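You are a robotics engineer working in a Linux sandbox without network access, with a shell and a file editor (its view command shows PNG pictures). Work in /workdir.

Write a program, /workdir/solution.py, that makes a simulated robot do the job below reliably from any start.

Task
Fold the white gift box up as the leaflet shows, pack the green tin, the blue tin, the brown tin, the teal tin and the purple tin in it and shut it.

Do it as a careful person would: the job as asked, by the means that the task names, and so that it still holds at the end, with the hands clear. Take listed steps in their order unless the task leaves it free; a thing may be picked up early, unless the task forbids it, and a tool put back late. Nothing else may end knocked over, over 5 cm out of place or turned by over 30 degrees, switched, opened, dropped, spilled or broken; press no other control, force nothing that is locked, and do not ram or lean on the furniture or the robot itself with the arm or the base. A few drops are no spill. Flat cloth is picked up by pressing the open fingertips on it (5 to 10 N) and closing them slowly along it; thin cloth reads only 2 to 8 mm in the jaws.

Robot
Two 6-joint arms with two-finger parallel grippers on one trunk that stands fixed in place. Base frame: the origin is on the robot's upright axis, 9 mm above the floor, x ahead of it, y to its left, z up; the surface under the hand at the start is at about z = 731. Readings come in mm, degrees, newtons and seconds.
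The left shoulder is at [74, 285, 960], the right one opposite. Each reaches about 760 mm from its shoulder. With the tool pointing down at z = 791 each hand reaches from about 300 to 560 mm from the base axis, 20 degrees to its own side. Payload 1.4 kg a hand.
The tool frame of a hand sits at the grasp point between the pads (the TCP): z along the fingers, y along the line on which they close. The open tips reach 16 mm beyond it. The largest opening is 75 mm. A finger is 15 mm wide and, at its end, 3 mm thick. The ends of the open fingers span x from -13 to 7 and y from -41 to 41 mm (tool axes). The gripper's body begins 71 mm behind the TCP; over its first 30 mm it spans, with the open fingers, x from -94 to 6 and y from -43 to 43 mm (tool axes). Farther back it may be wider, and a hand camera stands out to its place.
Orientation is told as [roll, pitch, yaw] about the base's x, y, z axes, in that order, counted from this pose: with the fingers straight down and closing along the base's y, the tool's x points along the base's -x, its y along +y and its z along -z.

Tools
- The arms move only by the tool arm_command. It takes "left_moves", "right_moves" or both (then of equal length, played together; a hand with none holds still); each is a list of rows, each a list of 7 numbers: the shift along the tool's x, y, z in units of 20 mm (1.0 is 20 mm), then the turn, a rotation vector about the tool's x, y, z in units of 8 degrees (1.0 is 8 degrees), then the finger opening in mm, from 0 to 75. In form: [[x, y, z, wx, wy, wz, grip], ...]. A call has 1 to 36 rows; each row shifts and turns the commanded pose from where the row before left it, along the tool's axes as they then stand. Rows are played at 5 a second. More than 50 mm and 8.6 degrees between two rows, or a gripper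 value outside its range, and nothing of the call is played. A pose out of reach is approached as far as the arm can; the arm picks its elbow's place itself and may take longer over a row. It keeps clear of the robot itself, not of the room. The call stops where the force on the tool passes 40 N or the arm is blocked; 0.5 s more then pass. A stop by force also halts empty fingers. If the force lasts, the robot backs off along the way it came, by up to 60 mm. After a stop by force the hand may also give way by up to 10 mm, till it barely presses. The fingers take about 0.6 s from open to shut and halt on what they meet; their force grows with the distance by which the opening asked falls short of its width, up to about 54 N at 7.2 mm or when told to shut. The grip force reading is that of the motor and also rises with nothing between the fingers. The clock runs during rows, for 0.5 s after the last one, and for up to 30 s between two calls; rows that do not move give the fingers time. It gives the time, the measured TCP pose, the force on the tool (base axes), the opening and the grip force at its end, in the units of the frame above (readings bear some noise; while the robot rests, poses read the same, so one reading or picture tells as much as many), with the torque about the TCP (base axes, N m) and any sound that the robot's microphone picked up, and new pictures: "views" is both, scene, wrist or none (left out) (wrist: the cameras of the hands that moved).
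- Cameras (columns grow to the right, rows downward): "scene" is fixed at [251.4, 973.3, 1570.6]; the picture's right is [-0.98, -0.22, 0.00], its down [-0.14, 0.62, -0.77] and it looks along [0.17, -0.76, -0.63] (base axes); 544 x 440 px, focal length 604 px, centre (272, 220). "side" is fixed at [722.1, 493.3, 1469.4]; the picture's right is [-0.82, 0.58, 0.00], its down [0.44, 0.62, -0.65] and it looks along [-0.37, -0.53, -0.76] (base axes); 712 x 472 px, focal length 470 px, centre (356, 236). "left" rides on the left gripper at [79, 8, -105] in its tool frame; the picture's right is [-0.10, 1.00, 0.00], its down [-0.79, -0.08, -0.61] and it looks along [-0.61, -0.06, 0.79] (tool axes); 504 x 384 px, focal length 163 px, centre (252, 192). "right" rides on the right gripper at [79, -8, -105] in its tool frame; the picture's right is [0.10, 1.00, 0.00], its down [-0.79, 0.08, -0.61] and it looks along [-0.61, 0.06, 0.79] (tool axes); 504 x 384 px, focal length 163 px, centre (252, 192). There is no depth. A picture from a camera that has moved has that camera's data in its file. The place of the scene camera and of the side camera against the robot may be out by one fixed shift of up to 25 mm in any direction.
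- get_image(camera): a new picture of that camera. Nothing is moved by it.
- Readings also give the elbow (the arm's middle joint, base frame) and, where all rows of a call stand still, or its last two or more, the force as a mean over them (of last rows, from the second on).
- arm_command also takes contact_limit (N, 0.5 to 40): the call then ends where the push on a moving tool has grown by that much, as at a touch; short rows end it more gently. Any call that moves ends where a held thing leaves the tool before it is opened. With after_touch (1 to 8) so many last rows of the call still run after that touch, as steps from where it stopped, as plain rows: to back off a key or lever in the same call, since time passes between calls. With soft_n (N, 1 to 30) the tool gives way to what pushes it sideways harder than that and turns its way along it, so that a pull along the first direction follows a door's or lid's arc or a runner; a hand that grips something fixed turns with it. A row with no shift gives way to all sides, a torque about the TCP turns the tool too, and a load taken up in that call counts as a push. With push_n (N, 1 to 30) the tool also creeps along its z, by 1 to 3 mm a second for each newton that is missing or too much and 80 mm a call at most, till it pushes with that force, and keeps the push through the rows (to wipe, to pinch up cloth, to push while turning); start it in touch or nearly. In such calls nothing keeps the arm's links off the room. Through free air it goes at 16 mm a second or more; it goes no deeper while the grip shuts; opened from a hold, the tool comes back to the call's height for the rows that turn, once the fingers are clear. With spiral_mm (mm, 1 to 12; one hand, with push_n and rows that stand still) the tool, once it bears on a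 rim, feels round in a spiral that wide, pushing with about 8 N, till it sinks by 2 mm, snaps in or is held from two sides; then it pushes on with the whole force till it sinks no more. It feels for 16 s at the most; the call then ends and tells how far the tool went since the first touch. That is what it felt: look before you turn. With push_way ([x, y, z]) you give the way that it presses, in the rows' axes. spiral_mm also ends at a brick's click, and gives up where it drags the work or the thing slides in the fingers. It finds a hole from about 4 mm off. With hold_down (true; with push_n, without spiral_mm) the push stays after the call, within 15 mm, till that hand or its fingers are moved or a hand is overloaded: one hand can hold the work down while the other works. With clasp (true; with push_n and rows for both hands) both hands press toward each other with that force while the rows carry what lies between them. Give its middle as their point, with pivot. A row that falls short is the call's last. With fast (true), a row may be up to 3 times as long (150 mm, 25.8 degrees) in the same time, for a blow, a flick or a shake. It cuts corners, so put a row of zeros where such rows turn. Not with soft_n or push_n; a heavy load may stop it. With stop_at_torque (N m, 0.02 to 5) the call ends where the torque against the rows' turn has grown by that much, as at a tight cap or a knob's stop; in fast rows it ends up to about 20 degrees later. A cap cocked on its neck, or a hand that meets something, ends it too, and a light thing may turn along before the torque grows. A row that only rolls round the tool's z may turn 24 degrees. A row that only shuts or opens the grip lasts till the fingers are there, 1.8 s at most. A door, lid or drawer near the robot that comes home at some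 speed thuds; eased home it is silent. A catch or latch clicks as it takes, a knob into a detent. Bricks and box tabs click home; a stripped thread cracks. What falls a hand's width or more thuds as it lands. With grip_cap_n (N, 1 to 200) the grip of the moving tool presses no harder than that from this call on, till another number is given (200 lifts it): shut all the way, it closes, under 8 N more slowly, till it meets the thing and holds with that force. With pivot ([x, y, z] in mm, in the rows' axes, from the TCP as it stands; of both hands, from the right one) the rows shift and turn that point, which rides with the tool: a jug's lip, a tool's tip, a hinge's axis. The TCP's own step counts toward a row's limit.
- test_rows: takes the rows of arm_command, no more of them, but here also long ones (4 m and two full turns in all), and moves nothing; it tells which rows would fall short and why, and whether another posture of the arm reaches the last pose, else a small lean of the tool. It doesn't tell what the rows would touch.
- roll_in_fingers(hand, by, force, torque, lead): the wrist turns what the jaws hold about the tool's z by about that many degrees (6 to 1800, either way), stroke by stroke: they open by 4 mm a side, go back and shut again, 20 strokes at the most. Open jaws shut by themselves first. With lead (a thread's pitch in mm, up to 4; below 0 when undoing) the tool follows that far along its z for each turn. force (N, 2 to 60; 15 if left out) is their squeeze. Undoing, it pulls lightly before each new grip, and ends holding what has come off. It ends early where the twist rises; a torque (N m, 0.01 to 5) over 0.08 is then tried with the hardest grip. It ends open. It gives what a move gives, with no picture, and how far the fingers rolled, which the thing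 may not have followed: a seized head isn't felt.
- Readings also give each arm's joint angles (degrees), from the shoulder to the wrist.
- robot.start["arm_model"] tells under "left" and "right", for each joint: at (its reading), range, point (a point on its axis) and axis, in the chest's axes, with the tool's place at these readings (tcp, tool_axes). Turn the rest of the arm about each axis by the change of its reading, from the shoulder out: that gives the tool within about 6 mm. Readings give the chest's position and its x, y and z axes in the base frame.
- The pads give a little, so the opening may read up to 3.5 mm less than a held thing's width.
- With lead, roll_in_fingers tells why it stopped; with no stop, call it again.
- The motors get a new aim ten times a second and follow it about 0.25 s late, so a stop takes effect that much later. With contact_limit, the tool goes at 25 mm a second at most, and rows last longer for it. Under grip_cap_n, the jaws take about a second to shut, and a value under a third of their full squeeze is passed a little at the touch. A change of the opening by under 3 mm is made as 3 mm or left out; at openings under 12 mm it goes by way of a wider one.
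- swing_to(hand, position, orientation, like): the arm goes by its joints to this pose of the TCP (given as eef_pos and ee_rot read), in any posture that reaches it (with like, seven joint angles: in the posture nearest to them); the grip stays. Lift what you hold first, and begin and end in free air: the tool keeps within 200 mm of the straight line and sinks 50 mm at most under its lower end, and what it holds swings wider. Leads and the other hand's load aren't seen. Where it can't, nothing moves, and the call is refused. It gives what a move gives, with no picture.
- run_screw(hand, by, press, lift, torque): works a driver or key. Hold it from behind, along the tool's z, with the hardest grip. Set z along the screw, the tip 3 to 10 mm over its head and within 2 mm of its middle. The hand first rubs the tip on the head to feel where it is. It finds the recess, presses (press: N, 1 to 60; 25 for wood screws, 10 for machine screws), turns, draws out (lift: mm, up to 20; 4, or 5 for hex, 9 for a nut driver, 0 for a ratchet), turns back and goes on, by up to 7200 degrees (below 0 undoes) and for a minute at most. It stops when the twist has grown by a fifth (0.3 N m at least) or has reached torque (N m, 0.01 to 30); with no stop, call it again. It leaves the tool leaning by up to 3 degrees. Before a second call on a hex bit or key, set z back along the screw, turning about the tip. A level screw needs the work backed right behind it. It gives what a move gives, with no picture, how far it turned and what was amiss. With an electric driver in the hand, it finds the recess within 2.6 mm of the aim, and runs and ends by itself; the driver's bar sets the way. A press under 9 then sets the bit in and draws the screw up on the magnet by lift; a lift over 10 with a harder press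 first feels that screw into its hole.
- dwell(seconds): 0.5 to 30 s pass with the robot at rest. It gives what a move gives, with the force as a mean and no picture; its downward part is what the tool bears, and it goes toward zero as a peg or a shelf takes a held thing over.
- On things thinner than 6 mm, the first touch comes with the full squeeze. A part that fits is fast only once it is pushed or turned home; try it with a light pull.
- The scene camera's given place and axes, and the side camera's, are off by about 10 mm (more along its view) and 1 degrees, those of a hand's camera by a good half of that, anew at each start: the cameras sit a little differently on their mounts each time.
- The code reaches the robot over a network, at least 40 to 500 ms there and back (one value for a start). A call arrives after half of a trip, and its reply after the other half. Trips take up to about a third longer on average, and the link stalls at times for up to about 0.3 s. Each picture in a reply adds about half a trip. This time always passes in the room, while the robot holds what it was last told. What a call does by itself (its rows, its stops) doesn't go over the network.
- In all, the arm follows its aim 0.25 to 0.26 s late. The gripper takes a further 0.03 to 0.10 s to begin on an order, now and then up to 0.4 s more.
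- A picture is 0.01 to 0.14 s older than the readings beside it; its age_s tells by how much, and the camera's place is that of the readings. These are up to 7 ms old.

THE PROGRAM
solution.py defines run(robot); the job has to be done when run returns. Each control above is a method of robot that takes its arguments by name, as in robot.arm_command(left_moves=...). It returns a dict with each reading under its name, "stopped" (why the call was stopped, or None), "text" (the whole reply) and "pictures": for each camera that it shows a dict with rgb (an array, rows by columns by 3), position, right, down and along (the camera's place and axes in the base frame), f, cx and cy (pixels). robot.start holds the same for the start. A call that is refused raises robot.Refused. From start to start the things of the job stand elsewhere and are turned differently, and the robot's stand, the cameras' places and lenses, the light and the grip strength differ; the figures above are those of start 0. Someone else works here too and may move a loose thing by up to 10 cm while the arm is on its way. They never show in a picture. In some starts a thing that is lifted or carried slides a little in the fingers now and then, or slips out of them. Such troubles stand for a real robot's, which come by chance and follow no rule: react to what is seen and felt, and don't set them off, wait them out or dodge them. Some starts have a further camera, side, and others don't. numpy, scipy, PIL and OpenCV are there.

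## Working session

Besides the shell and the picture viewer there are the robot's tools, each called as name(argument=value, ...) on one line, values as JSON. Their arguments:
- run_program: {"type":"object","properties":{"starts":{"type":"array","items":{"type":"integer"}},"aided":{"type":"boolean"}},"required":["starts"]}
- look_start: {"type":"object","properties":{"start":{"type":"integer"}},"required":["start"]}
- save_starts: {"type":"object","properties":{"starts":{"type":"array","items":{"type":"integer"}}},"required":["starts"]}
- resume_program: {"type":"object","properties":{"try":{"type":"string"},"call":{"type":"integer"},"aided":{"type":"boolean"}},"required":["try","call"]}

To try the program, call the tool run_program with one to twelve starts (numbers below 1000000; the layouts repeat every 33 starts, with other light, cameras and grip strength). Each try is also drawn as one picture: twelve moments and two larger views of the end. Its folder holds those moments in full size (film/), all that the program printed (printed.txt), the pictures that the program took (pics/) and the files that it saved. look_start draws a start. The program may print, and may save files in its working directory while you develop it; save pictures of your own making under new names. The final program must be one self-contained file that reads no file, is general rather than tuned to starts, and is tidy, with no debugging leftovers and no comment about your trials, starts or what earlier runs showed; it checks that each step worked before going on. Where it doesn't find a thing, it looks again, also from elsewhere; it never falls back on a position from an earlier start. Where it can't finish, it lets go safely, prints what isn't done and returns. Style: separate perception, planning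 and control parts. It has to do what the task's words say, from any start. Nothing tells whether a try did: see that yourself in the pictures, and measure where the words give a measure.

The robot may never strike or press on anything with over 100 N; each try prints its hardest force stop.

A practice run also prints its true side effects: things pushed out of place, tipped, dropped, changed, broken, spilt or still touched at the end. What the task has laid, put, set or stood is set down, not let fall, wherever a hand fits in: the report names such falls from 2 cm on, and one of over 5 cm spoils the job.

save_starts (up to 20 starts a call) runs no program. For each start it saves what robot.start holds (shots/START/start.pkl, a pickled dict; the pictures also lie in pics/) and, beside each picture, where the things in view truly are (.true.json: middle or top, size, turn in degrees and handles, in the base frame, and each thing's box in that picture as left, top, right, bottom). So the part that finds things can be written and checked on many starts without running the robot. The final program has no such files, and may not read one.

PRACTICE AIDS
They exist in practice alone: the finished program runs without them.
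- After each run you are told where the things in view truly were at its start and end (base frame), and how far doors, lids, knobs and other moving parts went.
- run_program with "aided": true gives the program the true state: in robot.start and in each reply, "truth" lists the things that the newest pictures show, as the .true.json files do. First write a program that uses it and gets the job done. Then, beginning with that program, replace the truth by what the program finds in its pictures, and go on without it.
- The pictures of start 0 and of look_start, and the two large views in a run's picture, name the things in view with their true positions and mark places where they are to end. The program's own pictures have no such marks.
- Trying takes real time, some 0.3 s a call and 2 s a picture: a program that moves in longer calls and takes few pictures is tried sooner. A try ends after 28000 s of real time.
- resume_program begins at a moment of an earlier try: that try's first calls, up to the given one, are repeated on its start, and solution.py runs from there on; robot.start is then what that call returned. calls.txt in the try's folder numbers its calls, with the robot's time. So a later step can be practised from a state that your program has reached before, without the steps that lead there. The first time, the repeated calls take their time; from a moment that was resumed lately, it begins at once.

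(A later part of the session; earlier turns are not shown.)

```bash
cd /workdir && cat src/d_seeb.py src/d_seec.py src/e_plan.py
```

```text
TIN_RADIUS, TIN_HEIGHT = 25.0, 26.0
TIN_HUES = {"green": 125, "blue": 225, "brown": 22, "teal": 180, "purple": 272}


def tin_scores(view, camera, hidden, feet, colour):
    """Up to 1: how much of the outline of a tin of that colour a picture shows at each place."""
    around = heading(np.arange(0, 360, 15))
    rim = feet[:, None] + TIN_RADIUS * around
    rim[..., 2] += TIN_HEIGHT * (((camera[:3, 3] - rim) * around).sum(-1) < 0)
    on, beyond = view.project(apply(inverse(camera), [rim, rim + 3 * around]).astype(np.float32))
    step = beyond - on + 1.2 * unit(beyond - on)
    toward, off = np.moveaxis(view.colour @ heading(vec(0, 120, 240) - TIN_HUES[colour])[:, :2], -1, 0)
    likeness = masked(np.maximum(toward - 0.9 * np.abs(off), 0), hidden)
    inside, outside = sample(likeness, on - step), sample(likeness, on + step)
    return np.nansum(np.tanh(3 * np.maximum(0, inside - outside) / (inside + 20)), 1) / len(around)


def find_tin(estimator, view, colour, around, reach):
    """The likeliest place of a tin's foot within `reach` of a point, and its score."""
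    camera, hidden = estimator.box() @ view.in_box, estimator.hidden(view, False)
    for step, extent in ((4, reach), (1, 7)):
        feet = around + square_grid(step, extent)
        scores = tin_scores(view, camera, hidden, feet, colour)
        around = feet[scores.argmax()]
    return np.average(feet, 0, np.exp((scores - scores.max()) / 0.02)), scores.max()


def find_tins(estimator, views, colours, around, reach):
    """Where the tins of these colours stand, by the pictures together; those not seen are left out."""
    feet = around + square_grid(5, reach)
    size = round(np.sqrt(len(feet)))
    sights = [(view, estimator.box() @ view.in_box, estimator.hidden(view, False)) for view in views]
    scores = {colour: np.array([cv2.dilate(tin_scores(*sight, feet, colour).reshape(size, size), np.ones((5, 5))).ravel()
                                for sight in sights]) for colour in colours}
    found, vacant = {}, np.ones(len(feet))
    while scores:
        votes = {colour: (each ** 4).sum(0) * vacant for colour, each in scores.items()}
        colour = max(votes, key=lambda name: votes[name].max())
        spot = votes[colour].argmax()
        seen = [(*find_tin(estimator, view, colour, feet[spot], 16), view.name in HANDS)
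                for view, score in zip(views, scores.pop(colour)[:, spot]) if score > 0.55]
        if seen:
            found[colour] = np.average([place for place, _, _ in seen], 0,
                                       [score ** 8 * (1 + 3 * close) for _, score, close in seen])
            vacant *= np.linalg.norm(feet - found[colour], axis=1) > 1.7 * TIN_RADIUS
    return found


class Bench:
    """A plan of the bench top, made while the blank lies flat: its near edge and the things that stand on it.
    Its axes have their origin on the edge in front of the robot, x across the bench."""

    CELL, CORNER, SHAPE = 5.0, vec(-100, -900, 0), (170, 340, 76)
    HEIGHT_BY_WIDTH = (0, 45, 50), (0, 90, 280)
    CHEST = 190

    def __init__(self, estimator, views, tins):
        self.frame = self._near_edge(estimator, views)
        cells = np.moveaxis(np.indices(self.SHAPE[:2] + (1,))[..., 0], 0, -1)
        local = self.CORNER + self.CELL * cells
        points = apply(self.frame, local)
        ours = estimator.edges.covers(apply(inverse(estimator.box()), points))
        for tin in tins:
            ours |= np.linalg.norm(points - tin, axis=-1) < TIN_RADIUS + 6
        clear = self._seen_bare(estimator, views, points) | ndimage.binary_dilation(ours, iterations=2)
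        taken = ndimage.binary_opening(~clear & (local[..., 0] > 10) & (points[..., 0] > self.CHEST), np.ones((4, 6)))
        inward = ndimage.distance_transform_edt(taken, (self.CELL, 1e4))
        solid = np.interp(inward, *self.HEIGHT_BY_WIDTH)[..., None] > self.CELL * np.arange(self.SHAPE[2])
        self.distances = ndimage.distance_transform_edt(~solid, self.CELL).astype(np.float32)

    def room(self, points):
        """How far points are from the things on the bench."""
        cells = np.rint((apply(inverse(self.frame), points) - self.CORNER) / self.CELL).astype(int)
        return self.distances[tuple(np.moveaxis(np.clip(cells, 0, np.subtract(self.SHAPE, 1)), -1, 0))]

    def inset(self, points):
        """How far points lie behind the near edge."""
        return apply(inverse(self.frame), points)[..., 0]

    def _near_edge(self, estimator, views):
        level = estimator.box()[2, 3]
        points = (square_grid(self.CELL, 500) + (400, 0, level)).reshape(201, 201, 3)
        bare = points[self._seen_bare(estimator, views, points)]
        best = (-1, None)
        for angle in np.arange(-60, 60, 0.5):
            counts = np.histogram(bare @ heading(angle), np.arange(0, 500, 2.5))[0]
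            rise = np.convolve(counts, np.r_[np.ones(10), -2 * np.ones(10)], "valid")
            if rise.max() > best[0]:
                best = (rise.max(), pose(turn(EZ, angle), 2.5 * (rise.argmax() + 8) * heading(angle) + level * EZ))
        return best[1]

    @staticmethod
    def _seen_bare(estimator, views, points):
        card = estimator.edges.covers(apply(inverse(estimator.box()), points))
        border, bare = ndimage.binary_dilation(card, iterations=6) & ~card, np.zeros(card.shape, bool)
        for view in views:
            local = apply(inverse(estimator.box() @ view.in_box), points)
            tint = sample(masked(coolness(view.colour), estimator.hidden(view)), view.project(local))
            tints = [tint[region & np.isfinite(tint)] for region in (card, border)]
            if min(map(len, tints)) > 50:
                bare |= ndimage.binary_erosion(tint > np.mean([np.median(values) for values in tints]))
        return bare


class Scene:
    """What is known of the box, the tins and the bench, kept up to date from pictures."""

    def __init__(self, estimator):
        self.estimator, self.bench, self.surveyed = estimator, None, []
        self.loose, self.packed, self.setbacks = {}, {}, []

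    def tins(self, without=()):
        """Where the tins' feet are, in base axes."""
        packed = {colour: apply(self.estimator.box(), spot) for colour, spot in self.packed.items()}
        return [place for colour, place in {**self.loose, **packed}.items() if colour not in without]

    def find_blank(self, views):
        """Search the whole bench for the flat blank; says whether it was there."""
        estimator = self.estimator
        estimator.reset(estimator.blocks["place"], (400, 100, 740, 0), (1, 1, 10, 1))
        score, slide = max((estimator.search(view, 290, 180) for view in views), key=lambda found: found[0])
        estimator.expect_shift(30, 6, estimator.box() @ slide)
        return score > 0.14

    def survey(self, views):
        """Take in pictures of the flat blank, and draw up the bench and the tins from all so far."""
        estimator = self.estimator
        for view in sorted(views, key=lambda view: -estimator.search(view, 72, 12)[0]):
            if view.name in HANDS:
                estimator.see_fingers(view)
            score, slide = estimator.search(view, 72, 12)
            if score > 0.06 and estimator.see_box(view, slide) > 0.6:
                self.surveyed.append(view)
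        self.loose = find_tins(estimator, self.surveyed, TIN_HUES, apply(estimator.box(), (60, -100, 0)), 460)
        self.bench = Bench(estimator, self.surveyed, self.loose.values())

    def follow_box(self, view, without=()):
        """Take in a picture of the box, which may have been moved; gives the share of edges that fit."""
        estimator = self.estimator
        estimator.clutter = tin_spheres(self.tins())
        estimator.expect_shift(1.5, 0.7)
        here, (there, slide) = estimator.search(view, 0, 0, without)[0], estimator.search(view, 120, 45, without)
        if there > max(0.25, here + 0.12):
            estimator.expect_shift(25, 6, estimator.box() @ slide)
        return estimator.see_box(view, without=without)

    def read_angles(self, views, trials):
        """Take the trial that pictures already followed bear out best."""
        scores = sum(self.estimator.rate_angles(view, trials) for view in views)
        for name, angle in trials[scores.argmax()].items():
            self.estimator.expect_angle(name, angle, 3)

    def follow_tins(self, views):
        """Find the loose tins again, in case one has been moved."""
        if self.loose:
            places = np.array(list(self.loose.values()))
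            middle, reach = (places.max(0) + places.min(0)) / 2, np.ptp(places, axis=0).max() / 2 + 130
            for colour, place in find_tins(self.estimator, views, self.loose, middle, reach).items():
                gaps = {other: np.linalg.norm(place - known) for other, known in self.loose.items()}
                if gaps.pop(colour) > 15 and min(gaps.values(), default=99) > 35:
                    self.loose[colour] = place


def tin_spheres(feet):
    return np.array([(*(foot + TIN_HEIGHT / 2 * EZ), TIN_RADIUS + 4) for foot in feet]).reshape(-1, 4)


# ---------------------------------------------------------------------------
# Planning
# ---------------------------------------------------------------------------

class Trouble(Exception):
    """A step can't be carried out."""


class OutOfReach(Trouble):
    """There is no room or reach for a step as things stand."""


class Aim:
    """Where a tool truly is to be, its opening, and the force (N) and torque (N m) that its fingertips exert."""

    def __init__(self, tool, gap, force=(0, 0, 0), torque=(0, 0, 0), shut=False, stride=30):
        self.tool, self.gap, self.force, self.torque = tool, gap, vec(*force), vec(*torque)
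        self.shut, self.stride = shut, stride

    def opening(self):
        return 0.0 if self.shut else np.clip(self.gap, 0, OPEN)

    def toward(self, other, share):
        return Aim(blend(self.tool, other.tool, share), self.gap + share * (other.gap - self.gap),
                   self.force + share * (other.force - self.force), self.torque + share * (other.torque - self.torque),
                   other.shut, other.stride)

    def placed(self, frame):
        return Aim(frame @ self.tool, self.gap, frame[:3, :3] @ self.force, frame[:3, :3] @ self.torque,
                   self.shut, self.stride)


class Mark:
    """One moment of a stroke, in box axes: a spot of the hand lies on a point, the hand is swung
    from the attitude that the planner picks for the stroke, and some creases have new angles.
    `carry` is how far the box has been moved by then, `stride` the longest step on the way there,
    and `then` what follows: so many seconds of rest, "settle", "feel" or "gripped"."""

    SHUT_TIPS = np.array([(x, side * y, z) for side in (1, -1)
                          for x, y, z in ((5.7, 2, FINGER_END), (-8, 2, FINGER_END), (6.5, 4.5, 0), (-20, 4.5, 0))])

    def __init__(self, point, spot, gap, force=(0, 0, 0), **more):
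        self.point, self.spot, self.gap, self.force = vec(*point), vec(*spot), gap, vec(*force)
        self.swing, self.carry, self.torque, self.angles = np.eye(3), np.eye(4), np.zeros(3), {}
        self.shut, self.against, self.stride, self.then, self.support = False, None, 30, None, True
        vars(self).update(more)

    def but(self, **changes):
        return Mark(**{**vars(self), **changes})

    def tools(self, attitudes):
        tools = np.zeros(attitudes.shape[:-2] + (4, 4))
        tools[..., :3, :3] = self.swing @ attitudes
        tools[..., :3, 3] = self.point - tools[..., :3, :3] @ self.spot
        tools[..., 3, 3] = 1
        if self.against is not None:
            bulge = (self.against @ tools[..., :3, :3] @ (self.SHUT_TIPS - self.spot).T).max(-1)
            tools[..., :3, 3] -= bulge[..., None] * self.against
        return self.carry @ tools

    def aim(self, attitude):
        return Aim(self.tools(attitude), self.gap, self.force, self.torque, self.shut, self.stride)


def ending(marks, then):
    return marks[:-1] + [marks[-1].but(then=then)]


class Option:
    """One way to make a stroke: its marks, the attitudes to choose from (with what each costs),
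    and the panels that the fingers may come close to. It begins at least at the height `hover`,
    and its key marks are the ones checked for room."""

    def __init__(self, marks, attitudes, touching=tuple(PANELS), cost=0.0, hover=75, **details):
        self.hover = marks[0].but(point=np.maximum(marks[0].point, (-1e4, -1e4, hover)), stride=30, then=None)
        self.marks, self.touching, self.details = marks, touching, {"away": None, **details}
        self.attitudes, self.costs = attitudes[0], attitudes[1] + cost
        marks = [self.hover] + marks
        traits = np.array([np.r_[apply(mark.carry, mark.point) - mark.spot, 4 * mark.force, mark.gap / 2,
                                 130 * (mark.carry[:3, :3] @ mark.swing).ravel()] for mark in marks])
        self.keys = [marks[index] for index in corners_of(traits, 14)]


def corners_of(line, tolerance):
    """Indices of the points that a polyline needs to keep its shape."""
    if len(line) < 3:
        return list(range(len(line)))
    chord, offsets = line[-1] - line[0], line - line[0]
    strays = np.linalg.norm(offsets - np.clip(offsets @ chord / (chord @ chord + 1e-9), 0, 1)[:, None] * chord, axis=1)
    split = strays.argmax() if strays.max() > tolerance else len(line) // 2
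    if strays.max() <= tolerance and np.linalg.norm(chord[:3]) < 80:
        return [0, len(line) - 1]
    return corners_of(line[:split + 1], tolerance)[:-1] + [split + k for k in corners_of(line[split:], tolerance)]


def attitudes(facings, pitches, rolls=(0,), cost=lambda facing, pitch, roll: (pitch / 80) ** 2 + (roll / 60) ** 2):
    grid = [(facing, pitch, roll) for facing in facings for pitch in pitches for roll in rolls]
    turns = Rotation.from_euler("ZXY", [(facing, roll, -pitch) for facing, pitch, roll in grid], degrees=True)
    return turns.as_matrix() @ np.diag([-1.0, 1, -1]), np.array([cost(*angles) for angles in grid])


def block_distance(points, low, high):
    return np.linalg.norm(np.maximum(0, np.maximum(low - points, points - high)), axis=-1)


def sphere_gaps(centres, radii, others):
    """Least gap between each set of spheres and the other spheres (x, y, z, radius)."""
    if not len(others):
        return np.full(centres.shape[:-2], 1e3)
    squares = (centres ** 2).sum(-1)[..., None] - 2 * centres @ others[:, :3].T + (others[:, :3] ** 2).sum(1)
    return (np.sqrt(np.maximum(squares, 0)) - radii[:, None] - others[:, 3]).min((-1, -2))


class Planner:
    """Picks hand attitudes and ways that stay in reach and clear of the robot, the room and the box."""

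    TRUNK = [(vec(-160, -450, 800), vec(160, 450, 850)), (vec(-80, -25, 0), vec(-15, 25, 1500)),
             (vec(0, 245, 850), vec(120, 355, 1005)), (vec(0, -355, 850), vec(120, -245, 1005))]
    ARMS_APART, MOST_GIVE = 12, 21
    TRAVEL_ROOM = {"reach": 0, "box": 26, "bench": 26, "trunk": 6, "tins": 22, "things": 16, "other arm": 10}

    def __init__(self, scene, without=(), box=None, angles=None):
        self.estimator, self.arms, self.bench, self.setbacks = scene.estimator, scene.estimator.arms, scene.bench, scene.setbacks
        self.tins = tin_spheres(scene.tins(without))
        self.box = self.estimator.box() if box is None else box
        self.angles = self.estimator.angles() if angles is None else angles

    def commands(self, hand, tools, mark=None):
        """The poses that have to be commanded, which are what the robot checks against itself."""
        arm, joints = self.arms[hand], self.estimator.readings_for(hand, tools)
        if mark:
            joints = joints + arm.give(joints, self.box[:3, :3] @ mark.force, self.box[:3, :3] @ mark.torque)
        return arm.chain(joints)[0]

    def spheres(self, hand, commands, tools):
        """The room that an arm takes up, where it is commanded to be and where it is."""
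        (commanded, actual), radii = self.arms[hand].hull(np.array([commands, tools]), OPEN)
        centres = np.concatenate([commanded, actual], -2)
        return np.concatenate([centres, np.r_[radii, radii - 8][:, None] + 0 * centres[..., :1]], -1)

    def clearances(self, hand, tools, gap, mark=None, touching=(), others=()):
        """How far (mm) tool poses stay from each kind of hindrance."""
        arm, commands = self.arms[hand], self.commands(hand, tools, mark)
        centres, radii = arm.hull(tools, gap)
        depth = arm.hand_hull(gap)[:, 2]
        count, bulky = len(depth), depth < (-35 if touching else 50)
        frames, to_box = panel_frames({**self.angles, **(mark.angles if mark else {})}), np.full(len(tools), 1e3)
        for name, panel in PANELS.items():
            local = apply(inverse(self.box @ (mark.carry if mark else np.eye(4)) @ frames[name]), centres)
            gaps = block_distance(local, panel.outline.min(0), panel.outline.max(0)) - np.minimum(radii, 42) - CARD / 2
            if name in touching:
                gaps[:, np.flatnonzero(~bulky)] = 1e3
            to_box = np.minimum(to_box, gaps.min(1))
        checked = arm.hull(commands, OPEN)[0]
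        own = np.linalg.norm(checked[:, :count, None] - checked[:, None, -4:], axis=-1) - radii[:count, None] - radii[-4:]
        trunk = [(block_distance(checked, *block) - radii)[:, :count + 3].min(1) for block in self.TRUNK]
        pressing = mark is not None and mark.force[2] < 0 and mark.point[2] < 10
        (joints, margins), readings = arm.solve(np.array([tools, commands])), self.estimator.readings_for(hand, tools)
        return {"edge": self.bench.inset(tools[:, :3] @ (*TIPS, 1)) - 8 + 1e3 * (not pressing),
                "reach": np.minimum(margins.min(0) - 2, 4 * (self.MOST_GIVE - np.abs(joints[1] - readings).max(-1))),
                "box": to_box,
                "bench": (centres[..., 2] - radii)[:, np.flatnonzero(bulky)].min(1) - self.box[2, 3] - 2,
                "trunk": np.min(trunk + [own.min((1, 2))], 0) - 12,
                "tins": sphere_gaps(centres[:, :count], radii[:count], self.tins) - 2,
                "things": (self.bench.room(centres) - np.minimum(radii, 42)).min(1) - 2,
                "other arm": sphere_gaps(checked, radii, others) - self.ARMS_APART}

    @staticmethod
    def strain(clearances):
        """A cost that grows as clearances shrink, and steeply where they are used up."""
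        scales = {"edge": 5, "reach": 6, "box": 4, "bench": 4, "trunk": 10, "tins": 6, "things": 8, "other arm": 14}
        return sum(np.exp(-np.maximum(gap, 0) / scales[kind]) + np.maximum(-gap, 0) for kind, gap in clearances.items())

    def misgivings(self, hand, tools):
        """A cost for strokes that begin much like one that has gone wrong."""
        return sum(1.5 * np.exp(-(((tools - tool)[:, :3] / (0.5, 0.5, 0.5, 60)) ** 2).sum((1, 2)))
                   for name, tool in self.setbacks if name == hand)

    def rank(self, options, hands=HANDS, others=None, keep=40):
        """The best choices of option, hand and attitude, cheapest first."""
        choices = []
        for option, hand in product(options, hands):
            tools = np.array([self.box @ mark.tools(option.attitudes) for mark in option.keys])
            alive, least = np.flatnonzero(self.arms[hand].solve(tools)[1].min(0) > 2), {}
            for mark, at_mark in zip(option.keys, tools):
                if len(alive):
                    here = self.clearances(hand, at_mark[alive], mark.gap, mark, option.touching,
                                           (others or {}).get(hand, ()))
                    fair = np.min(list(here.values()), 0) > -6
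                    least = {kind: np.minimum(gap, least.get(kind, gap))[fair] for kind, gap in here.items()}
                    alive = alive[fair]
            if len(alive):
                total = option.costs[alive] + self.strain(least) + self.misgivings(hand, tools[0, alive])
                choices += [SimpleNamespace(hand=hand, attitude=option.attitudes[alive[k]], cost=total[k],
                                            hover=option.hover, marks=option.marks, keys=option.keys,
                                            tools=tools[:, alive[k]],
                                            least={kind: gap[k] for kind, gap in least.items()},  # DEV
                                            **option.details) for k in np.argsort(total)[:keep]]
        return sorted(choices, key=lambda choice: choice.cost)

    def best(self, options, hands=HANDS, others=None):
        choices = self.rank(options, hands, others, keep=1)
        if not choices:
            raise OutOfReach("no hand can get there")
        return choices[0]

    def best_alone(self, options):
        choice = self.best(options)
        return choice, None, choice.cost

    def best_pair(self, options, helpers, mismatch=lambda choice, helper: 0.0):
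        """The cheapest pair of a stroke and a helping pose of the other hand that keep clear of each other;
        gives the two and their cost."""
        choices, helping, best = self.rank(options, keep=6), self.rank(helpers), (None, None, 14)
        for hand, other in (HANDS, HANDS[::-1]):
            mates = [helper for helper in helping if helper.hand == other][:400]
            if not mates:
                continue
            tools = np.array([mate.tools[-1] for mate in mates])
            hulls = self.spheres(other, self.commands(other, tools, mates[0].marks[-1]), tools)
            for choice in [choice for choice in choices if choice.hand == hand][:40]:
                total = choice.cost + np.array([mate.cost + mismatch(choice, mate) for mate in mates])
                alive, gaps = np.arange(len(mates)), np.full(len(mates), 1e3)
                for tool, mark in zip(choice.tools[::-1], choice.keys[::-1]):
                    alive = alive[(total + self.strain({"other arm": gaps}))[alive] < best[2] - 0.03]
                    if len(alive):
                        spheres = np.column_stack(self.arms[hand].hull(self.commands(hand, tool, mark), OPEN))
                        gaps[alive] = np.minimum(gaps[alive], sphere_gaps(hulls[alive, :, :3], hulls[0, :, 3], spheres)
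                                                 - self.ARMS_APART)
                total += self.strain({"other arm": gaps})
                if len(alive) and total[alive].min() < best[2]:
                    index = alive[total[alive].argmin()]
                    choice.least["other arm"] = gaps[index]  # DEV
                    best = (choice, mates[index], total[index])
        if best[0] is None:
            raise OutOfReach("the two hands can't get there together")
        return best

    def way(self, hand, start, goal, gap, others):
        """Tool poses along a clear way between two poses, straight in joint space between a few corners."""
        arm, random = self.arms[hand], np.random.default_rng(0)
        first, last = arm.solve(start)[0], arm.solve(goal)[0]

        def rate(corners):
            corners = [first, *corners, last]
            joints = np.vstack([np.linspace(a, b, int(np.abs((b - a) * (1, 1, 1, 0.6, 0.5, 0.3)).max() / 1.5) + 2)[1:]
                                for a, b in zip(corners, corners[1:])])
            tools = arm.chain(joints)[0]
            gone = np.cumsum(np.linalg.norm(np.diff(np.vstack([first, joints]), axis=0), axis=1))
            share = np.minimum(1, np.minimum(gone, gone[-1] - gone) / 14)
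            gaps = self.clearances(hand, tools, gap, others=others)
            nearer_end = (gone > gone[-1] / 2).astype(int)
            short = sum(np.maximum(0, room - (1 - share) * np.maximum(0, room + 2 - ends[kind][nearer_end]) - gaps[kind])
                        for kind, room in self.TRAVEL_ROOM.items())
            return short.max() + 0.1 * short.mean() + gone[-1] / 60, short.max(), corners[1:-1], tools

        def raised(tool, height):
            return np.clip(arm.solve(pose(None, (0, 0, height)) @ tool)[0], *inside)

        ends = self.clearances(hand, np.array([start, goal]), gap, others=others)
        if min(gaps[1] for gaps in ends.values()) < -12:
            raise Trouble(f"the {hand} hand has no room")
        inside = arm.limits[:, 0] + 6, arm.limits[:, 1] - 6
        best = rate([])
        if best[1] > 1:
            top = max(start[2, 3], goal[2, 3])
            best = min([best] + [rate([raised(start, level - start[2, 3]), raised(goal, level - goal[2, 3])])
                                 for level in top + vec(0, 30, 70, 130)], key=lambda rated: rated[0])
        for attempt in range(400):
            if best[1] < 2 + attempt / 50:
                return best[3]
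            corners = best[2] or [first + (last - first) * share for share in (0.3, 0.7)]
            size = random.choice([3, 8, 20]) * vec(1, 1, 1, 1.3, 1.3, 2)
            shared = random.normal(size=6) * size
            best = min(best, rate([np.clip(corner + shared * random.integers(2) + 0.5 * random.normal(size=6) * size,
                                           *inside) for corner in corners]), key=lambda rated: rated[0])
        raise Trouble(f"the {hand} hand has no clear way")
```

```bash
cd /workdir && cat src/e_strokes.py
```

```text
# Strokes. Each function gives the options for the working hand and, where the box has to be
# held, for the other one. Card keeps only two thirds of a bend, so folds are overbent and held.

SET_TIME, SIDE_PUSH, SIDE_PLACES = 10, 6.5, (-60, -30, 0, 30, 60)
OPPOSITE = {"side+": "side-", "side-": "side+"}


def press_marks(point, spot, gap, force, clear_of=({},)):
    """Come down on a point and bear on it while the creases take these angles."""
    down = Mark(point, spot, gap, stride=5)
    return ([down.but(point=down.point + 18 * EZ, stride=15), down]
            + ending([down.but(force=-load * EZ) for load in (3, 6)], "feel" if point[2] == CARD else None)
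            + [down.but(force=-load * EZ) for load in np.linspace(6, force, 4)[1:]]
            + [down.but(force=-force * EZ, angles=angles) for angles in clear_of])


def holds(points, gap, force, touching, clear_of=({},), facings=range(-120, 141, 20), cost=lambda x, y: 0.0):
    """Ways to pin a flat panel to the bench with the fingertips."""
    poses = attitudes(facings, (0, 20, 34, 42), (0,) if gap else (-25, -12, 0, 12, 25),
                      lambda _, pitch, roll: (np.hypot(pitch, 1.3 * roll) / 45) ** 4 + pitch / 300)
    return [Option(press_marks((x, y, CARD), (5 if gap else 2, 0, FINGER_END), gap, force, clear_of), poses, touching,
                   cost(x, y), y=y, away=(0, 0, 72)) for x, y in points]


def tray_holds(force, clear_of=({},), cost=lambda x, y: 0.0):
    return holds(product((-45, 0, 45), (-45, -20, 10, 35)), 0, force, ["floor"], clear_of, range(-90, 121, 30), cost)


def out_of_line(choice, helper):
    return (abs(choice.y - helper.y) / 80) ** 3


def pad_options(script, axis, **details):
    """Strokes for the pad of the outer finger, with the jaws lying across a crease."""
    options = []
    for way in (1, -1):
        poses = attitudes(azimuth(way * axis) + vec(0, -9, 9), (0, 15, 30, 42), [-6 * way],
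                          lambda facing, pitch, _: (pitch / 80) ** 2 + abs(facing - azimuth(way * axis)) / 15)
        side = np.sign(poses[0][0][:, 1] @ np.cross(EZ, axis))
        options.append(Option(script(side), poses, script=partial(script, side), **details))
    return options


def landing(at):
    """Come down beside an edge and feel for the bench; `at` gives the mark for a height and a downward force."""
    return ([at(12, 0).but(stride=15, then="settle"), at(5, 0), at(0, 0), at(0, 3), at(0, 6).but(then="feel"), at(0, 3)])


def edge_lift(pivot, axis, length, push, top, side, skew=0.0):
    """Press a pad against an edge that lies flat and raise it by friction, which leaves a crease
    bent a little: enough for a finger to get under its panel afterwards."""
    def at(radius, angle, inward=0.0, upward=0.0, above=0.0):
        out, up = turn(axis, angle) @ np.cross(EZ, axis), turn(axis, angle) @ EZ
        return Mark(pivot + radius * out + above * EZ, finger_spot(side, 70, 6), 70,
                    inward * (skew / 245 * EY - out) + upward * up)

    angles = np.r_[1, np.linspace(3, top, int(length * np.radians(top) / 12) + 4)]
    return (landing(lambda above, down: at(length + 14, 0, 0, -down, above))
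            + [at(length + 6, 0, 1, -3), at(length, 0, push / 2, -3)]
            + [at(length, 0, push, -down) for down in (3, 3, 3, 2.5, 2, 1.5, 1, 0.5, 0, 0)]
            + ending([at(length, angle, push, 200 / length * min(1, angle / 12)) for angle in angles], SET_TIME)
            + [at(length, angle, 0.7 * push) for angle in angles[:1:-2]]
            + [at(length + 14, 3), at(length + 14, 3, above=60)])


def side_mark(name, y, side, skew, angle, force=0.0, out=0.0, above=0.0, down=0.0):
    """The outer finger's pad against a side wall."""
    panel = PANELS[name]
    outward = np.cross(EZ, panel.axis)
    lap, gap = np.interp(angle, (30, 80), (9, 13)), np.interp(angle, (30, 90), (65, 25))
    edge = turn(panel.axis, angle) @ ((43.5 - lap * (angle >= 90)) * outward - 1.5 * EZ) - lap * (angle < 90) * EZ
    point = np.maximum(panel.hinge + y * EY + edge, (-1e3, -1e3, 0)) + out * outward + above * EZ
    return Mark(point, finger_spot(side, gap, 6), gap, angles={name: angle},
                force=force * (turn(panel.axis, max(angle, 75)) @ EZ + skew / 200 * EY) - down * EZ)


def pinch_lift(name, y, *_):
    """Pinch a side wall that stands and lift the floor by it about the opposite crease."""
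    panel = PANELS[name]

    def at(tilt, gap=CARD, above=0.0):
        foot = panel.hinge * (-1, 1, 1) + turn(panel.axis, tilt) @ (panel.hinge * (2, 0, 0))
        return Mark(foot + (0, y, 24 + above), (4, 0, FINGER_END), gap, min(1, tilt / 12) * turn(panel.axis, tilt) @ EZ,
                    shut=gap == CARD, angles={name: 84})

    tilts = np.linspace(0, 50, 9)
    return ([at(0, 60).but(then="settle")] + [at(0, gap) for gap in (40, 25, 15, 8)] + ending([at(0)] * 3, "gripped")
            + ending([at(tilt) for tilt in tilts], SET_TIME) + [at(tilt) for tilt in tilts[::-1]]
            + [at(0, 70)] * 2 + [at(0, 70, 50)])


def loosen_side(name, angles):
    """Pin a side wall and tilt the rest of the blank up about its crease."""
    panel, opposite = PANELS[name], OPPOSITE[name]
    options = [option for y in SIDE_PLACES for option in pad_options(
        partial(pinch_lift, opposite, y) if angles[opposite] > 40 else
        partial(edge_lift, vec(panel.hinge[0], y, 0), -panel.axis, 226.5, 8.5, 43), -panel.axis, y=y)]
    return options, holds([(np.sign(panel.hinge[0]) * 110, y) for y in SIDE_PLACES], 20, 20, PANELS,
                          facings=(-120, -90, -60, -30, 30, 60, 90, 120), cost=lambda x, y: (y / 150) ** 2), out_of_line


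def raise_side(name, angles):
    """Sweep a side wall in over the floor as far as it goes. One that has been bent before yields more easily at first."""
    first, goal = angles[name], 145

    def push(angle):
        share = np.interp(first, (20, 50), (1, 0.3)) + (angle - first) / (0.5 * first + 13)
        return SIDE_PUSH * min(1, share) + 1.5 * (angle > 125)

    def script(y, side, skew=0.0):
        at = partial(side_mark, name, y, side, skew)
        down = 1.5 * (at(first).point[2] < 2)
        return (landing(partial(at, first, 0, 14))[:6 if down else 3]
                + [at(first, push(first) * share, down=down) for share in (0.15, 0.5, 1)]
                + ending([at(angle, push(angle)) for angle in np.linspace(first, goal, 13)[1:]], 2 * SET_TIME)
                + [at(angle, SIDE_PUSH * max(0, 1 - k / 5)) for k, angle in enumerate(np.linspace(goal, 72, 8))]
                + [at(72, above=45)])

    options = [option for y in SIDE_PLACES for option in pad_options(partial(script, y), PANELS[name].axis, y=y)]
    low = angles[OPPOSITE[name]] < 30
    points = product(-np.sign(PANELS[name].hinge[0]) * (vec(78) if low else vec(62, 48)), SIDE_PLACES)
    return options, holds(points, 20, 20, ["floor"] + [OPPOSITE[name]] * int(low), [{name: 90}],
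                          (-120, -90, -60, -40, 40, 60, 90, 120)), out_of_line


def fold_ear(name, angles, goal=135):
    """Push an ear round with the shut fingertips."""
    panel, first = PANELS[name], max(angles[name], 0)
    across, along = np.sign(panel.hinge[:2])

    def at(angle, force=0.0, out=0.0, above=0.0):
        frame = panel_frames({**angles, name: angle})[name]
        point, face = apply(frame, panel.hinge + 39 * np.cross(EZ, panel.axis) - 1.5 * EZ), frame[:3, 2]
        point[2] = np.interp(angle, (20, 70), (10, 20)) + above
        return Mark(point - out * face, TIPS, 0, force * face, angles={name: angle}, against=face)

    marks = ([at(first, out=12).but(stride=15)] + ending([at(angle, 1) for angle in np.linspace(first, goal, 12)], 8)
             + [at(angle) for angle in np.linspace(goal, 65, 6)] + [at(65, above=55)])
    turns, costs = attitudes(along * np.arange(15, 136, 15), (15, 0, -15, -30),
                             cost=lambda facing, pitch, _: (pitch / 50) ** 2 + ((abs(facing) - 90) / 100) ** 2)
    poses = np.concatenate([turn(EY, across * lean) @ turns for lean in (0, 15)]), np.r_[costs + 0.3, costs]
    return [Option(marks, poses)], holds(product((-40, 0), (-160, -115, 0, 115, 160)), 60, 16,
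                                         ["floor", "front", "rim", "inner", "back", "lid"],
                                         cost=lambda x, y: abs(y + 115 * along) / 600 + abs(x) / 400)


def floor_holds():
    return holds([(0, y) for y in (15, 30, 45, 60)], 40, 22, ["floor", "back", "lid"])


def loosen_front(_):
    return pad_options(partial(edge_lift, vec(0, -HALF_DEPTH, 0), -EX, 90.5, 6, 45), -EX), floor_holds()


def hem_mark(x, side, front, rim, inner, force=(0, 0), gap=0.0, lean=25, shift=(0, 0), **more):
    """The inner fingertip on the outside of the inner wall, near the end of a tab."""
    angles = dict(front=front, rim=rim, inner=inner)
    point = apply(panel_frames(angles)["inner"], (x, -179, 0)) + (0, *shift)
    return Mark(point, finger_spot(side, gap + CARD, 4), gap, (0, *force), swing=turn(EX, lean), angles=angles, stride=8, **more)


def hem_options(script):
    return [Option(script(partial(hem_mark, x, side)), attitudes([facing], (0, 10, 20, 32), cost=lambda _, pitch, __: (pitch / 60) ** 2),
                   hover=110) for x in (-50, 50) for facing, side in ((0, 1), (180, -1))], floor_holds()


def raise_front(angles):
    """Scoop the loosened front wall up, stand it against the ears and bend its top in."""
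    def script(at):
        def behind(front, out=3, force=(2.5, 0)):
            mark = at(front, angles["rim"], angles["inner"], force, shift=(-out, -6 * cos(front) - 3))
            return mark.but(point=np.maximum(mark.point, (-1e3, -1e3, 1.5)), stride=15)

        outside = behind(angles["front"], 28)
        return (landing(lambda above, down: outside.but(point=outside.point * (1, 1, 0) + above * EZ, force=-down * EZ))
                + [behind(angles["front"], out, (0, 0)) for out in (28, 28, 14, 3)]
                + [behind(front) for front in np.linspace(angles["front"] + 10, 80, 6)]
                + ending([at(91, rim, 10, (6 * cos(rim + 25), -6 * sin(rim + 25))) for rim in (15, 25, 35, 45, 52)], SET_TIME)
                + [at(80, 50, 6, (1, -2)), at(62, 40, 3), at(54, 37, 3, shift=(-15, 0)), at(54, 37, 3, shift=(-15, 35))])

    return hem_options(script)


def roll_front(angles):
    """Roll the wall's top and the inner wall over the ears, clasp the two walls and draw the tabs down into their slots.
    The wall is kept short of upright till its top holds the ears down, or it would push them under the inner wall."""
    first = vec(angles["front"], angles["rim"], angles["inner"])

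    def script(at):
        def clasp(height, gap, down=0.0):
            return at(90, 90, 90, (1, -down), gap, 0).but(point=vec(at(0, 0, 0).point[0], gap - HALF_DEPTH, height), stride=5)

        bent = np.maximum(first, (80, 58, 10))
        marks = [at(*first, shift=(-14, 3)).but(then="settle")]
        marks += [at(*first + share * (bent - first), share * vec(1.2, -4.5), 30 * share) for share in np.linspace(0, 1, 5)]
        marks += [at(83, 75, 13, (0, -7), 48), at(85, 88, 14, (-0.5, -8), 60).but(then=1), at(90, 88, 14, (1.5, -8), 60)]
        marks += [at(90, 85, inner, (1.5, -down), gap, lean) for inner, down, gap, lean in
                  ((25, 10, 54, 20), (35, 11, 48, 14), (45, 11, 43, 8), (55, 9, 39, 3))]
        marks += [clasp(14, gap, down) for gap, down in ((36, 6), (36, 4), (29, 2), (23, 1), (18, 1), (13, 1), (9, 1), (9, 1))]
        marks += ending([clasp(12, 9, down) for down in np.linspace(3, 24, 8)], SET_TIME)
        return marks + [clasp(12, 9, down) for down in (16, 8, 2)] + [clasp(12, 9).but(gap=36), clasp(100, 9).but(gap=36, stride=20)]

    return hem_options(script)


def press_rim(_):
    """Press the top of the front wall down, with the fingertips lying across it, till the tabs click into the floor."""
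    turns, costs = attitudes((-120, -105, -90, -75, -60, 60, 75, 90, 105, 120), [0], cost=lambda facing, *_: cos(facing) ** 2)
    poses = np.concatenate([turn(EY, -lean) @ turns for lean in (0, 12, 24)]), np.r_[costs, costs + 0.3, costs + 0.9]

    def script(x):
        def at(height, force=0.0):
            return Mark((x, -91.5, height), TIPS, 0, force * vec(0, 0.04, -1), stride=4 if height < 50 else 20)

        return ([at(62).but(then="settle")] + ending([at(47, force) for force in np.arange(0, 30.1, 1.5)], 3)
                + [at(47, force) for force in (24, 18, 12, 6, 0)] + [at(100)])

    return [Option(script(x), poses, hover=90) for x in (-50, 0, 50)],


def loosen_lid(_):
    script = partial(edge_lift, vec(0, HALF_DEPTH, 0), EX, 261.5, 3.5, 42)
    return pad_options(script, EX), tray_holds(25, cost=lambda x, y: ((y - 40) / 120) ** 2 + (x / 120) ** 2)


def raise_back(angles):
    """Scoop the flap up, pinch it and pull the back wall upright by the lid."""
    b0, l0 = angles["back"], angles["lid"]

    def script(x, side):
        def at(back, lid, gap, pull=0.0, lean=45.0, lap=28, aside=0):
            edge = apply(panel_frames(dict(back=back, lid=lid))["lid"], (x, 358, 0))
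            chord = unit(edge - (x, HALF_DEPTH, 0))
            return Mark(edge, finger_spot(side, gap - 2 * aside, 2, FINGER_END - lap), gap,
                        pull * chord + (not aside) * np.cross(EX, chord), swing=turn(EX, -lean),
                        angles=dict(back=back, lid=lid), shut=gap == CARD, stride=15)

        b1, l1 = max(13, b0), max(32, l0)
        lean = 90 - b1 - l1
        marks = [at(b0, l0, 60, 0, lean, -35, 22), at(b0, l0, 60, 0, lean, aside=8)]
        marks += [at(*row, 0, lean) for row in (*np.linspace((b0, l0, 60), (b1, l1, 40), 4),
                                                *np.linspace((b1, l1, 30), (b1, l1, 4), 4))]
        marks += ending([at(b1, l1, CARD, 0, lean)] * 2, "gripped")
        pulled = [(b1 + 1, 31, 2), (b1 + 3, 30, 3)] + [(back, 28, 4) for back in np.linspace(b1 + 7, 92, 14)]
        marks += ending([at(back, lid, CARD, pull, 90 - lid - back * 8 / 9) for back, lid, pull in pulled], SET_TIME)
        marks += [at(back, lid, CARD, 0, 90 - back - lid) for back, lid in np.linspace((85, 28), (45, 21), 7)]
        return marks + [at(45, 21, 30, 0, 24, lap, 13) for lap in (28, -25)]

    options = [Option(script(x, side), attitudes([facing], (0, 15, 25, 32, 40)), cost=abs(x) / 100)
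               for x in (-35, 0, 35) for facing, side in ((0, 1), (180, -1))]
    return options, tray_holds(28, [dict(back=90, lid=33)], lambda x, y: ((y - 40) / 80) ** 2)


def twist_marks(name, angles, point, first, goal, rise, torque, way_in, ignoring=None):
    """Pinch a panel of the lid and turn it about its crease, while the lid comes up by `rise` degrees."""
    def at(angle, risen=0.0, gap=CARD, out=0.0, lag=0.0, twisting=0.0):
        bent = {"back": angles["back"] + 0.4 * risen, "lid": angles["lid"] + 0.6 * risen, name: angle - lag}
        axes = panel_frames({**bent, name: angle})[name][:3, :3]
        return Mark(apply(panel_frames(bent)[name], point), (0, 0, FINGER_END + out), gap, swing=axes, shut=gap == CARD,
                    angles={**bent, **(ignoring or {})}, torque=twisting * axes @ PANELS[name].axis, stride=12)

    ahead, rest = first - angles[name], 0.6 * goal
    return ([at(first, gap=60, out=way_in, lag=ahead), at(first, gap=60, lag=ahead).but(then="settle")]
            + [at(first, gap=CARD + 45 * share, lag=ahead * share) for share in np.linspace(1, 0.1, 6)]
            + ending([at(first)] * 2, "gripped")
            + ending([at(*row, twisting=torque) for row in np.linspace((first, 0), (goal, rise), 20)], SET_TIME)
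            + [at(*row) for row in np.linspace((goal, rise), (rest, 0), 8)]
            + [at(rest, gap=24), at(rest, gap=24, out=way_in + 5)])


def pinch_attitudes(ways_in, inward, cost):
    """Hands that come along these ways in a panel's plane with their cameras toward `inward`."""
    turns = [np.column_stack([x, np.cross(z, x), z]) for z in ways_in for x in (np.cross(EZ, z), np.cross(z, EZ))
             if x @ inward > -0.6]
    return np.array(turns), np.array([cost(axes[:, 2]) for axes in turns])


def fold_wing(name, angles, goal=158):
    outward = np.cross(EZ, PANELS[name].axis)
    poses = pinch_attitudes([-cos(slant) * EY - sin(slant) * outward for slant in range(10, 41, 5)], -outward,
                            lambda z: (z @ outward + 0.47) ** 2 * 5)
    point = (WING_HINGE + 25) * outward + vec(0, LID_HINGE + 150, CARD / 2)
    return [Option(twist_marks(name, angles, point, angles[name] + ahead, goal, rise, 0.2, 75, {"flap": -40}), poses,
                   cost=ahead / 100 + 0.2 * (rise == 0)) for ahead in (0, 25, 50) for rise in (0, 15, 30)], tray_holds(15)


def fold_flap(angles, goal=112):
    options = []
    for end, ahead in product((-1, 0, 1), (0, 20, 40, 55)):
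        slants = range(10, 61, 10) if end else range(50, 131, 10)
        poses = pinch_attitudes([-cos(slant) * (end or 1) * EX - sin(slant) * EY for slant in slants], -EY, lambda z: 0)
        point = vec(48 * end, FLAP_HINGE + (18 if end else 12), CARD / 2)
        options.append(Option(twist_marks("flap", angles, point, angles["flap"] + ahead, goal, 4, 0.1, 45), poses,
                              cost=ahead / 100))
    return options, tray_holds(15)


def push_lid(angles):
    """Push the lid over from behind, ending with one finger on the back wall and one on the lid."""
    def at(back, lid, along, force, gap=0, out=0):
        frame = panel_frames(dict(back=back, lid=lid))["lid"]
        return Mark(apply(frame, (0, LID_HINGE + along, -out)), (-1, -gap / 2 - 1, FINGER_END), gap, force * frame[:3, 2],
                    angles=dict(back=back, lid=lid), stride=12)

    rows = [(60, 26, 165, 0.5), (72, 30, 100, 1, 30), (82, 32, 60, 1.5, 50), (90, 42, 42, 2, 50), (90, 55, 40, 3, 50)]
    rows = [row for row in rows[:-1] if row[0] + row[1] > angles["back"] + angles["lid"]] + rows[-1:]
    first = at(angles["back"], angles["lid"], rows[0][2], 0, *rows[0][4:], out=22)
    poses = attitudes((-12, 0, 12), (0, 15, 30), [-50], lambda facing, pitch, _: abs(facing) / 30 + (pitch / 80) ** 2)
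    return [Option([first] + [at(*row) for row in rows], poses, away=(0, 45, 25))]


def tuck_flap():
    """Bring the lid down with the upper finger while the lower one pushes the flap in behind the
    front wall, then press the lid's front edge home with both."""
    def at(lid, short, gap, lean=30, inward=0.0, down=1.0):
        bent = dict(back=90, lid=lid)
        return Mark(apply(panel_frames(bent)["lid"], (0, FLAP_HINGE - short, 0)), finger_spot(1, gap, -1), gap,
                    (0, inward, -down), swing=turn(EX, lean), angles=bent, stride=10, support=lid < 70)

    rows = [(35, 30, 70, 30, 0, 0), (50, 30, 70), (60, 30, 70), (66, 30, 70),
            *np.linspace((72, 28, 70, 30, 0), (72, 25, 32, 30, 3), 8), (84, 25, 32, 30, 3, 2), (85, 25, 40, 15, 0, 2),
            (86, 25, 50, 0, 0, 2), (86, 22, 50, -15, 0, 2), (87, 16, 0, -15, 0, 2),
            *[(90, 13, 0, 0, 0, force) for force in (3, 5, 7, 9, 12)]]
    marks = ending([at(*row) for row in rows], SET_TIME)
    marks += [at(90, 13, 0, 0, 0, force) for force in (8, 4, 0)] + [at(72, 13, 0, 0, 0, 0)]
    return [Option(marks, attitudes([0], (0, 15, 30), cost=lambda _, pitch, __: (pitch / 40) ** 2))]


def shut_lid(angles):
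    return tuck_flap(), push_lid(angles)


def slide_marks(point, gap, force, slide, moves_box):
    """Bear on a thing with the fingertips and slide it over the bench."""
    marks = press_marks(point, (4, 0, FINGER_END), gap, force)
    carries = [blend(np.eye(4), slide, share) for share in np.linspace(0, 1, 14)]
    drag = 0.28 * force * unit(apply(slide, point) - point)

    def at(carry, load, above=0):
        moved = dict(carry=carry, point=point + above * EZ) if moves_box else dict(point=apply(carry, point + above * EZ))
        return marks[-1].but(force=load, stride=12, **moved)

    return (marks + [at(carry, drag - force * EZ) for carry in carries]
            + [at(slide, -force * share * EZ) for share in (1, 0.5, 0)] + [at(slide, 0 * EZ, 60)])


def slide_blank(slide):
    """One hand on the lid and one on the front end slide the flat blank."""
    poses = attitudes(range(-60, 91, 15), (0, 20, 35, 46), cost=lambda _, pitch, __: (pitch / 50) ** 2)
    flat = ["floor", "front", "rim", "inner", "back", "lid"]
    return [[Option(slide_marks(vec(x, y, CARD), 50, 6, slide, True), poses, flat, abs(x) / 150)
             for x in (-45, 0, 45) for y in places] for places in ((-165, -118, -50), (180, 240, 295))]


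def carry_tray(slide):
    """Take the tray by a wall and move it."""
    def script(x, y, thickness):
        def at(height, gap, share=0.0, shut=False):
            return Mark((x, y, height), (0, 0, FINGER_END), gap, shut=shut, carry=blend(np.eye(4), slide, share), stride=20)

        return ([at(18, 40).but(then="settle"), at(18, thickness)] + ending([at(18, thickness, 0, True)] * 2, "gripped")
                + [at(21, thickness, share, True) for share in np.linspace(0, 1, 12)]
                + [at(18, thickness, 1, True)] * 2 + [at(18, 40, 1), at(95, 40, 1)])

    walls = [(x, -93, 10, (0, 180), 0.3) for x in (-30, 0, 30)]
    walls += [(side * HALF_WIDTH, y, CARD, (90, -90), 0) for side in (1, -1) for y in (-40, 0)]
    return [Option(script(x, y, thickness), attitudes(facings, (0, 15, 30, 42)), cost=cost, hover=90)
            for x, y, thickness, facings, cost in walls]


def carry_tin(start, goal, over_wall):
    """Take a tin from one place of its foot to another, keeping it level and low."""
    def script(turned, start):
        def at(share, height, gap, stride=30):
            return Mark(start + share * (goal - start) + (16 + height) * EZ, (-2, 0, 8), gap,
                        swing=turn(EZ, share * turned), stride=stride)

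        def height(share):
            near = np.abs(start + share * (goal - start))[:2].max() < HALF_DEPTH + 85
            return 12 + (WALL + CARD if near and over_wall else TIN_HEIGHT)

        return ([at(0, 28, OPEN).but(then="settle"), at(0, 0, OPEN, 12), at(0, 0, 54, 12)]
                + ending([at(0, 0, 44)] * 3, "gripped")
                + ending([at(share, height(share), 44) for share in np.linspace(0, 1, 13)] + [at(1, 32, 44)], "settle")
                + ending([at(1, 8, 44, 12), at(1, -1, 44, 4)], "gripped") + [at(1, 0, 60)] * 2 + [at(1, 75, 60, 20)])

    poses = attitudes(range(-120, 121, 15), (-15, 0, 15, 30, 42))
    return [Option(script(turned, start), poses, ["floor"], abs(turned) / 200, hover=90, goal=goal,
                   script=partial(script, turned)) for turned in (0, -40, 40, -80, 80)]


def drag_tin(start, shift, cost):
    """Draw a tin that is too far off for a grip nearer by its top."""
    def script(short, start):
        return slide_marks(start + TIN_HEIGHT * EZ + short * unit(shift), 20, 5, pose(None, shift), False)

    poses = attitudes(range(-60, 61, 10), (15, 30, 42, 50, 55), (-12, 0, 12))
    return [Option(script(short, start), poses, ["floor"], cost + short / 10, hover=60, goal=start + shift,
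                   script=partial(script, short)) for short in (3, 10)]
```

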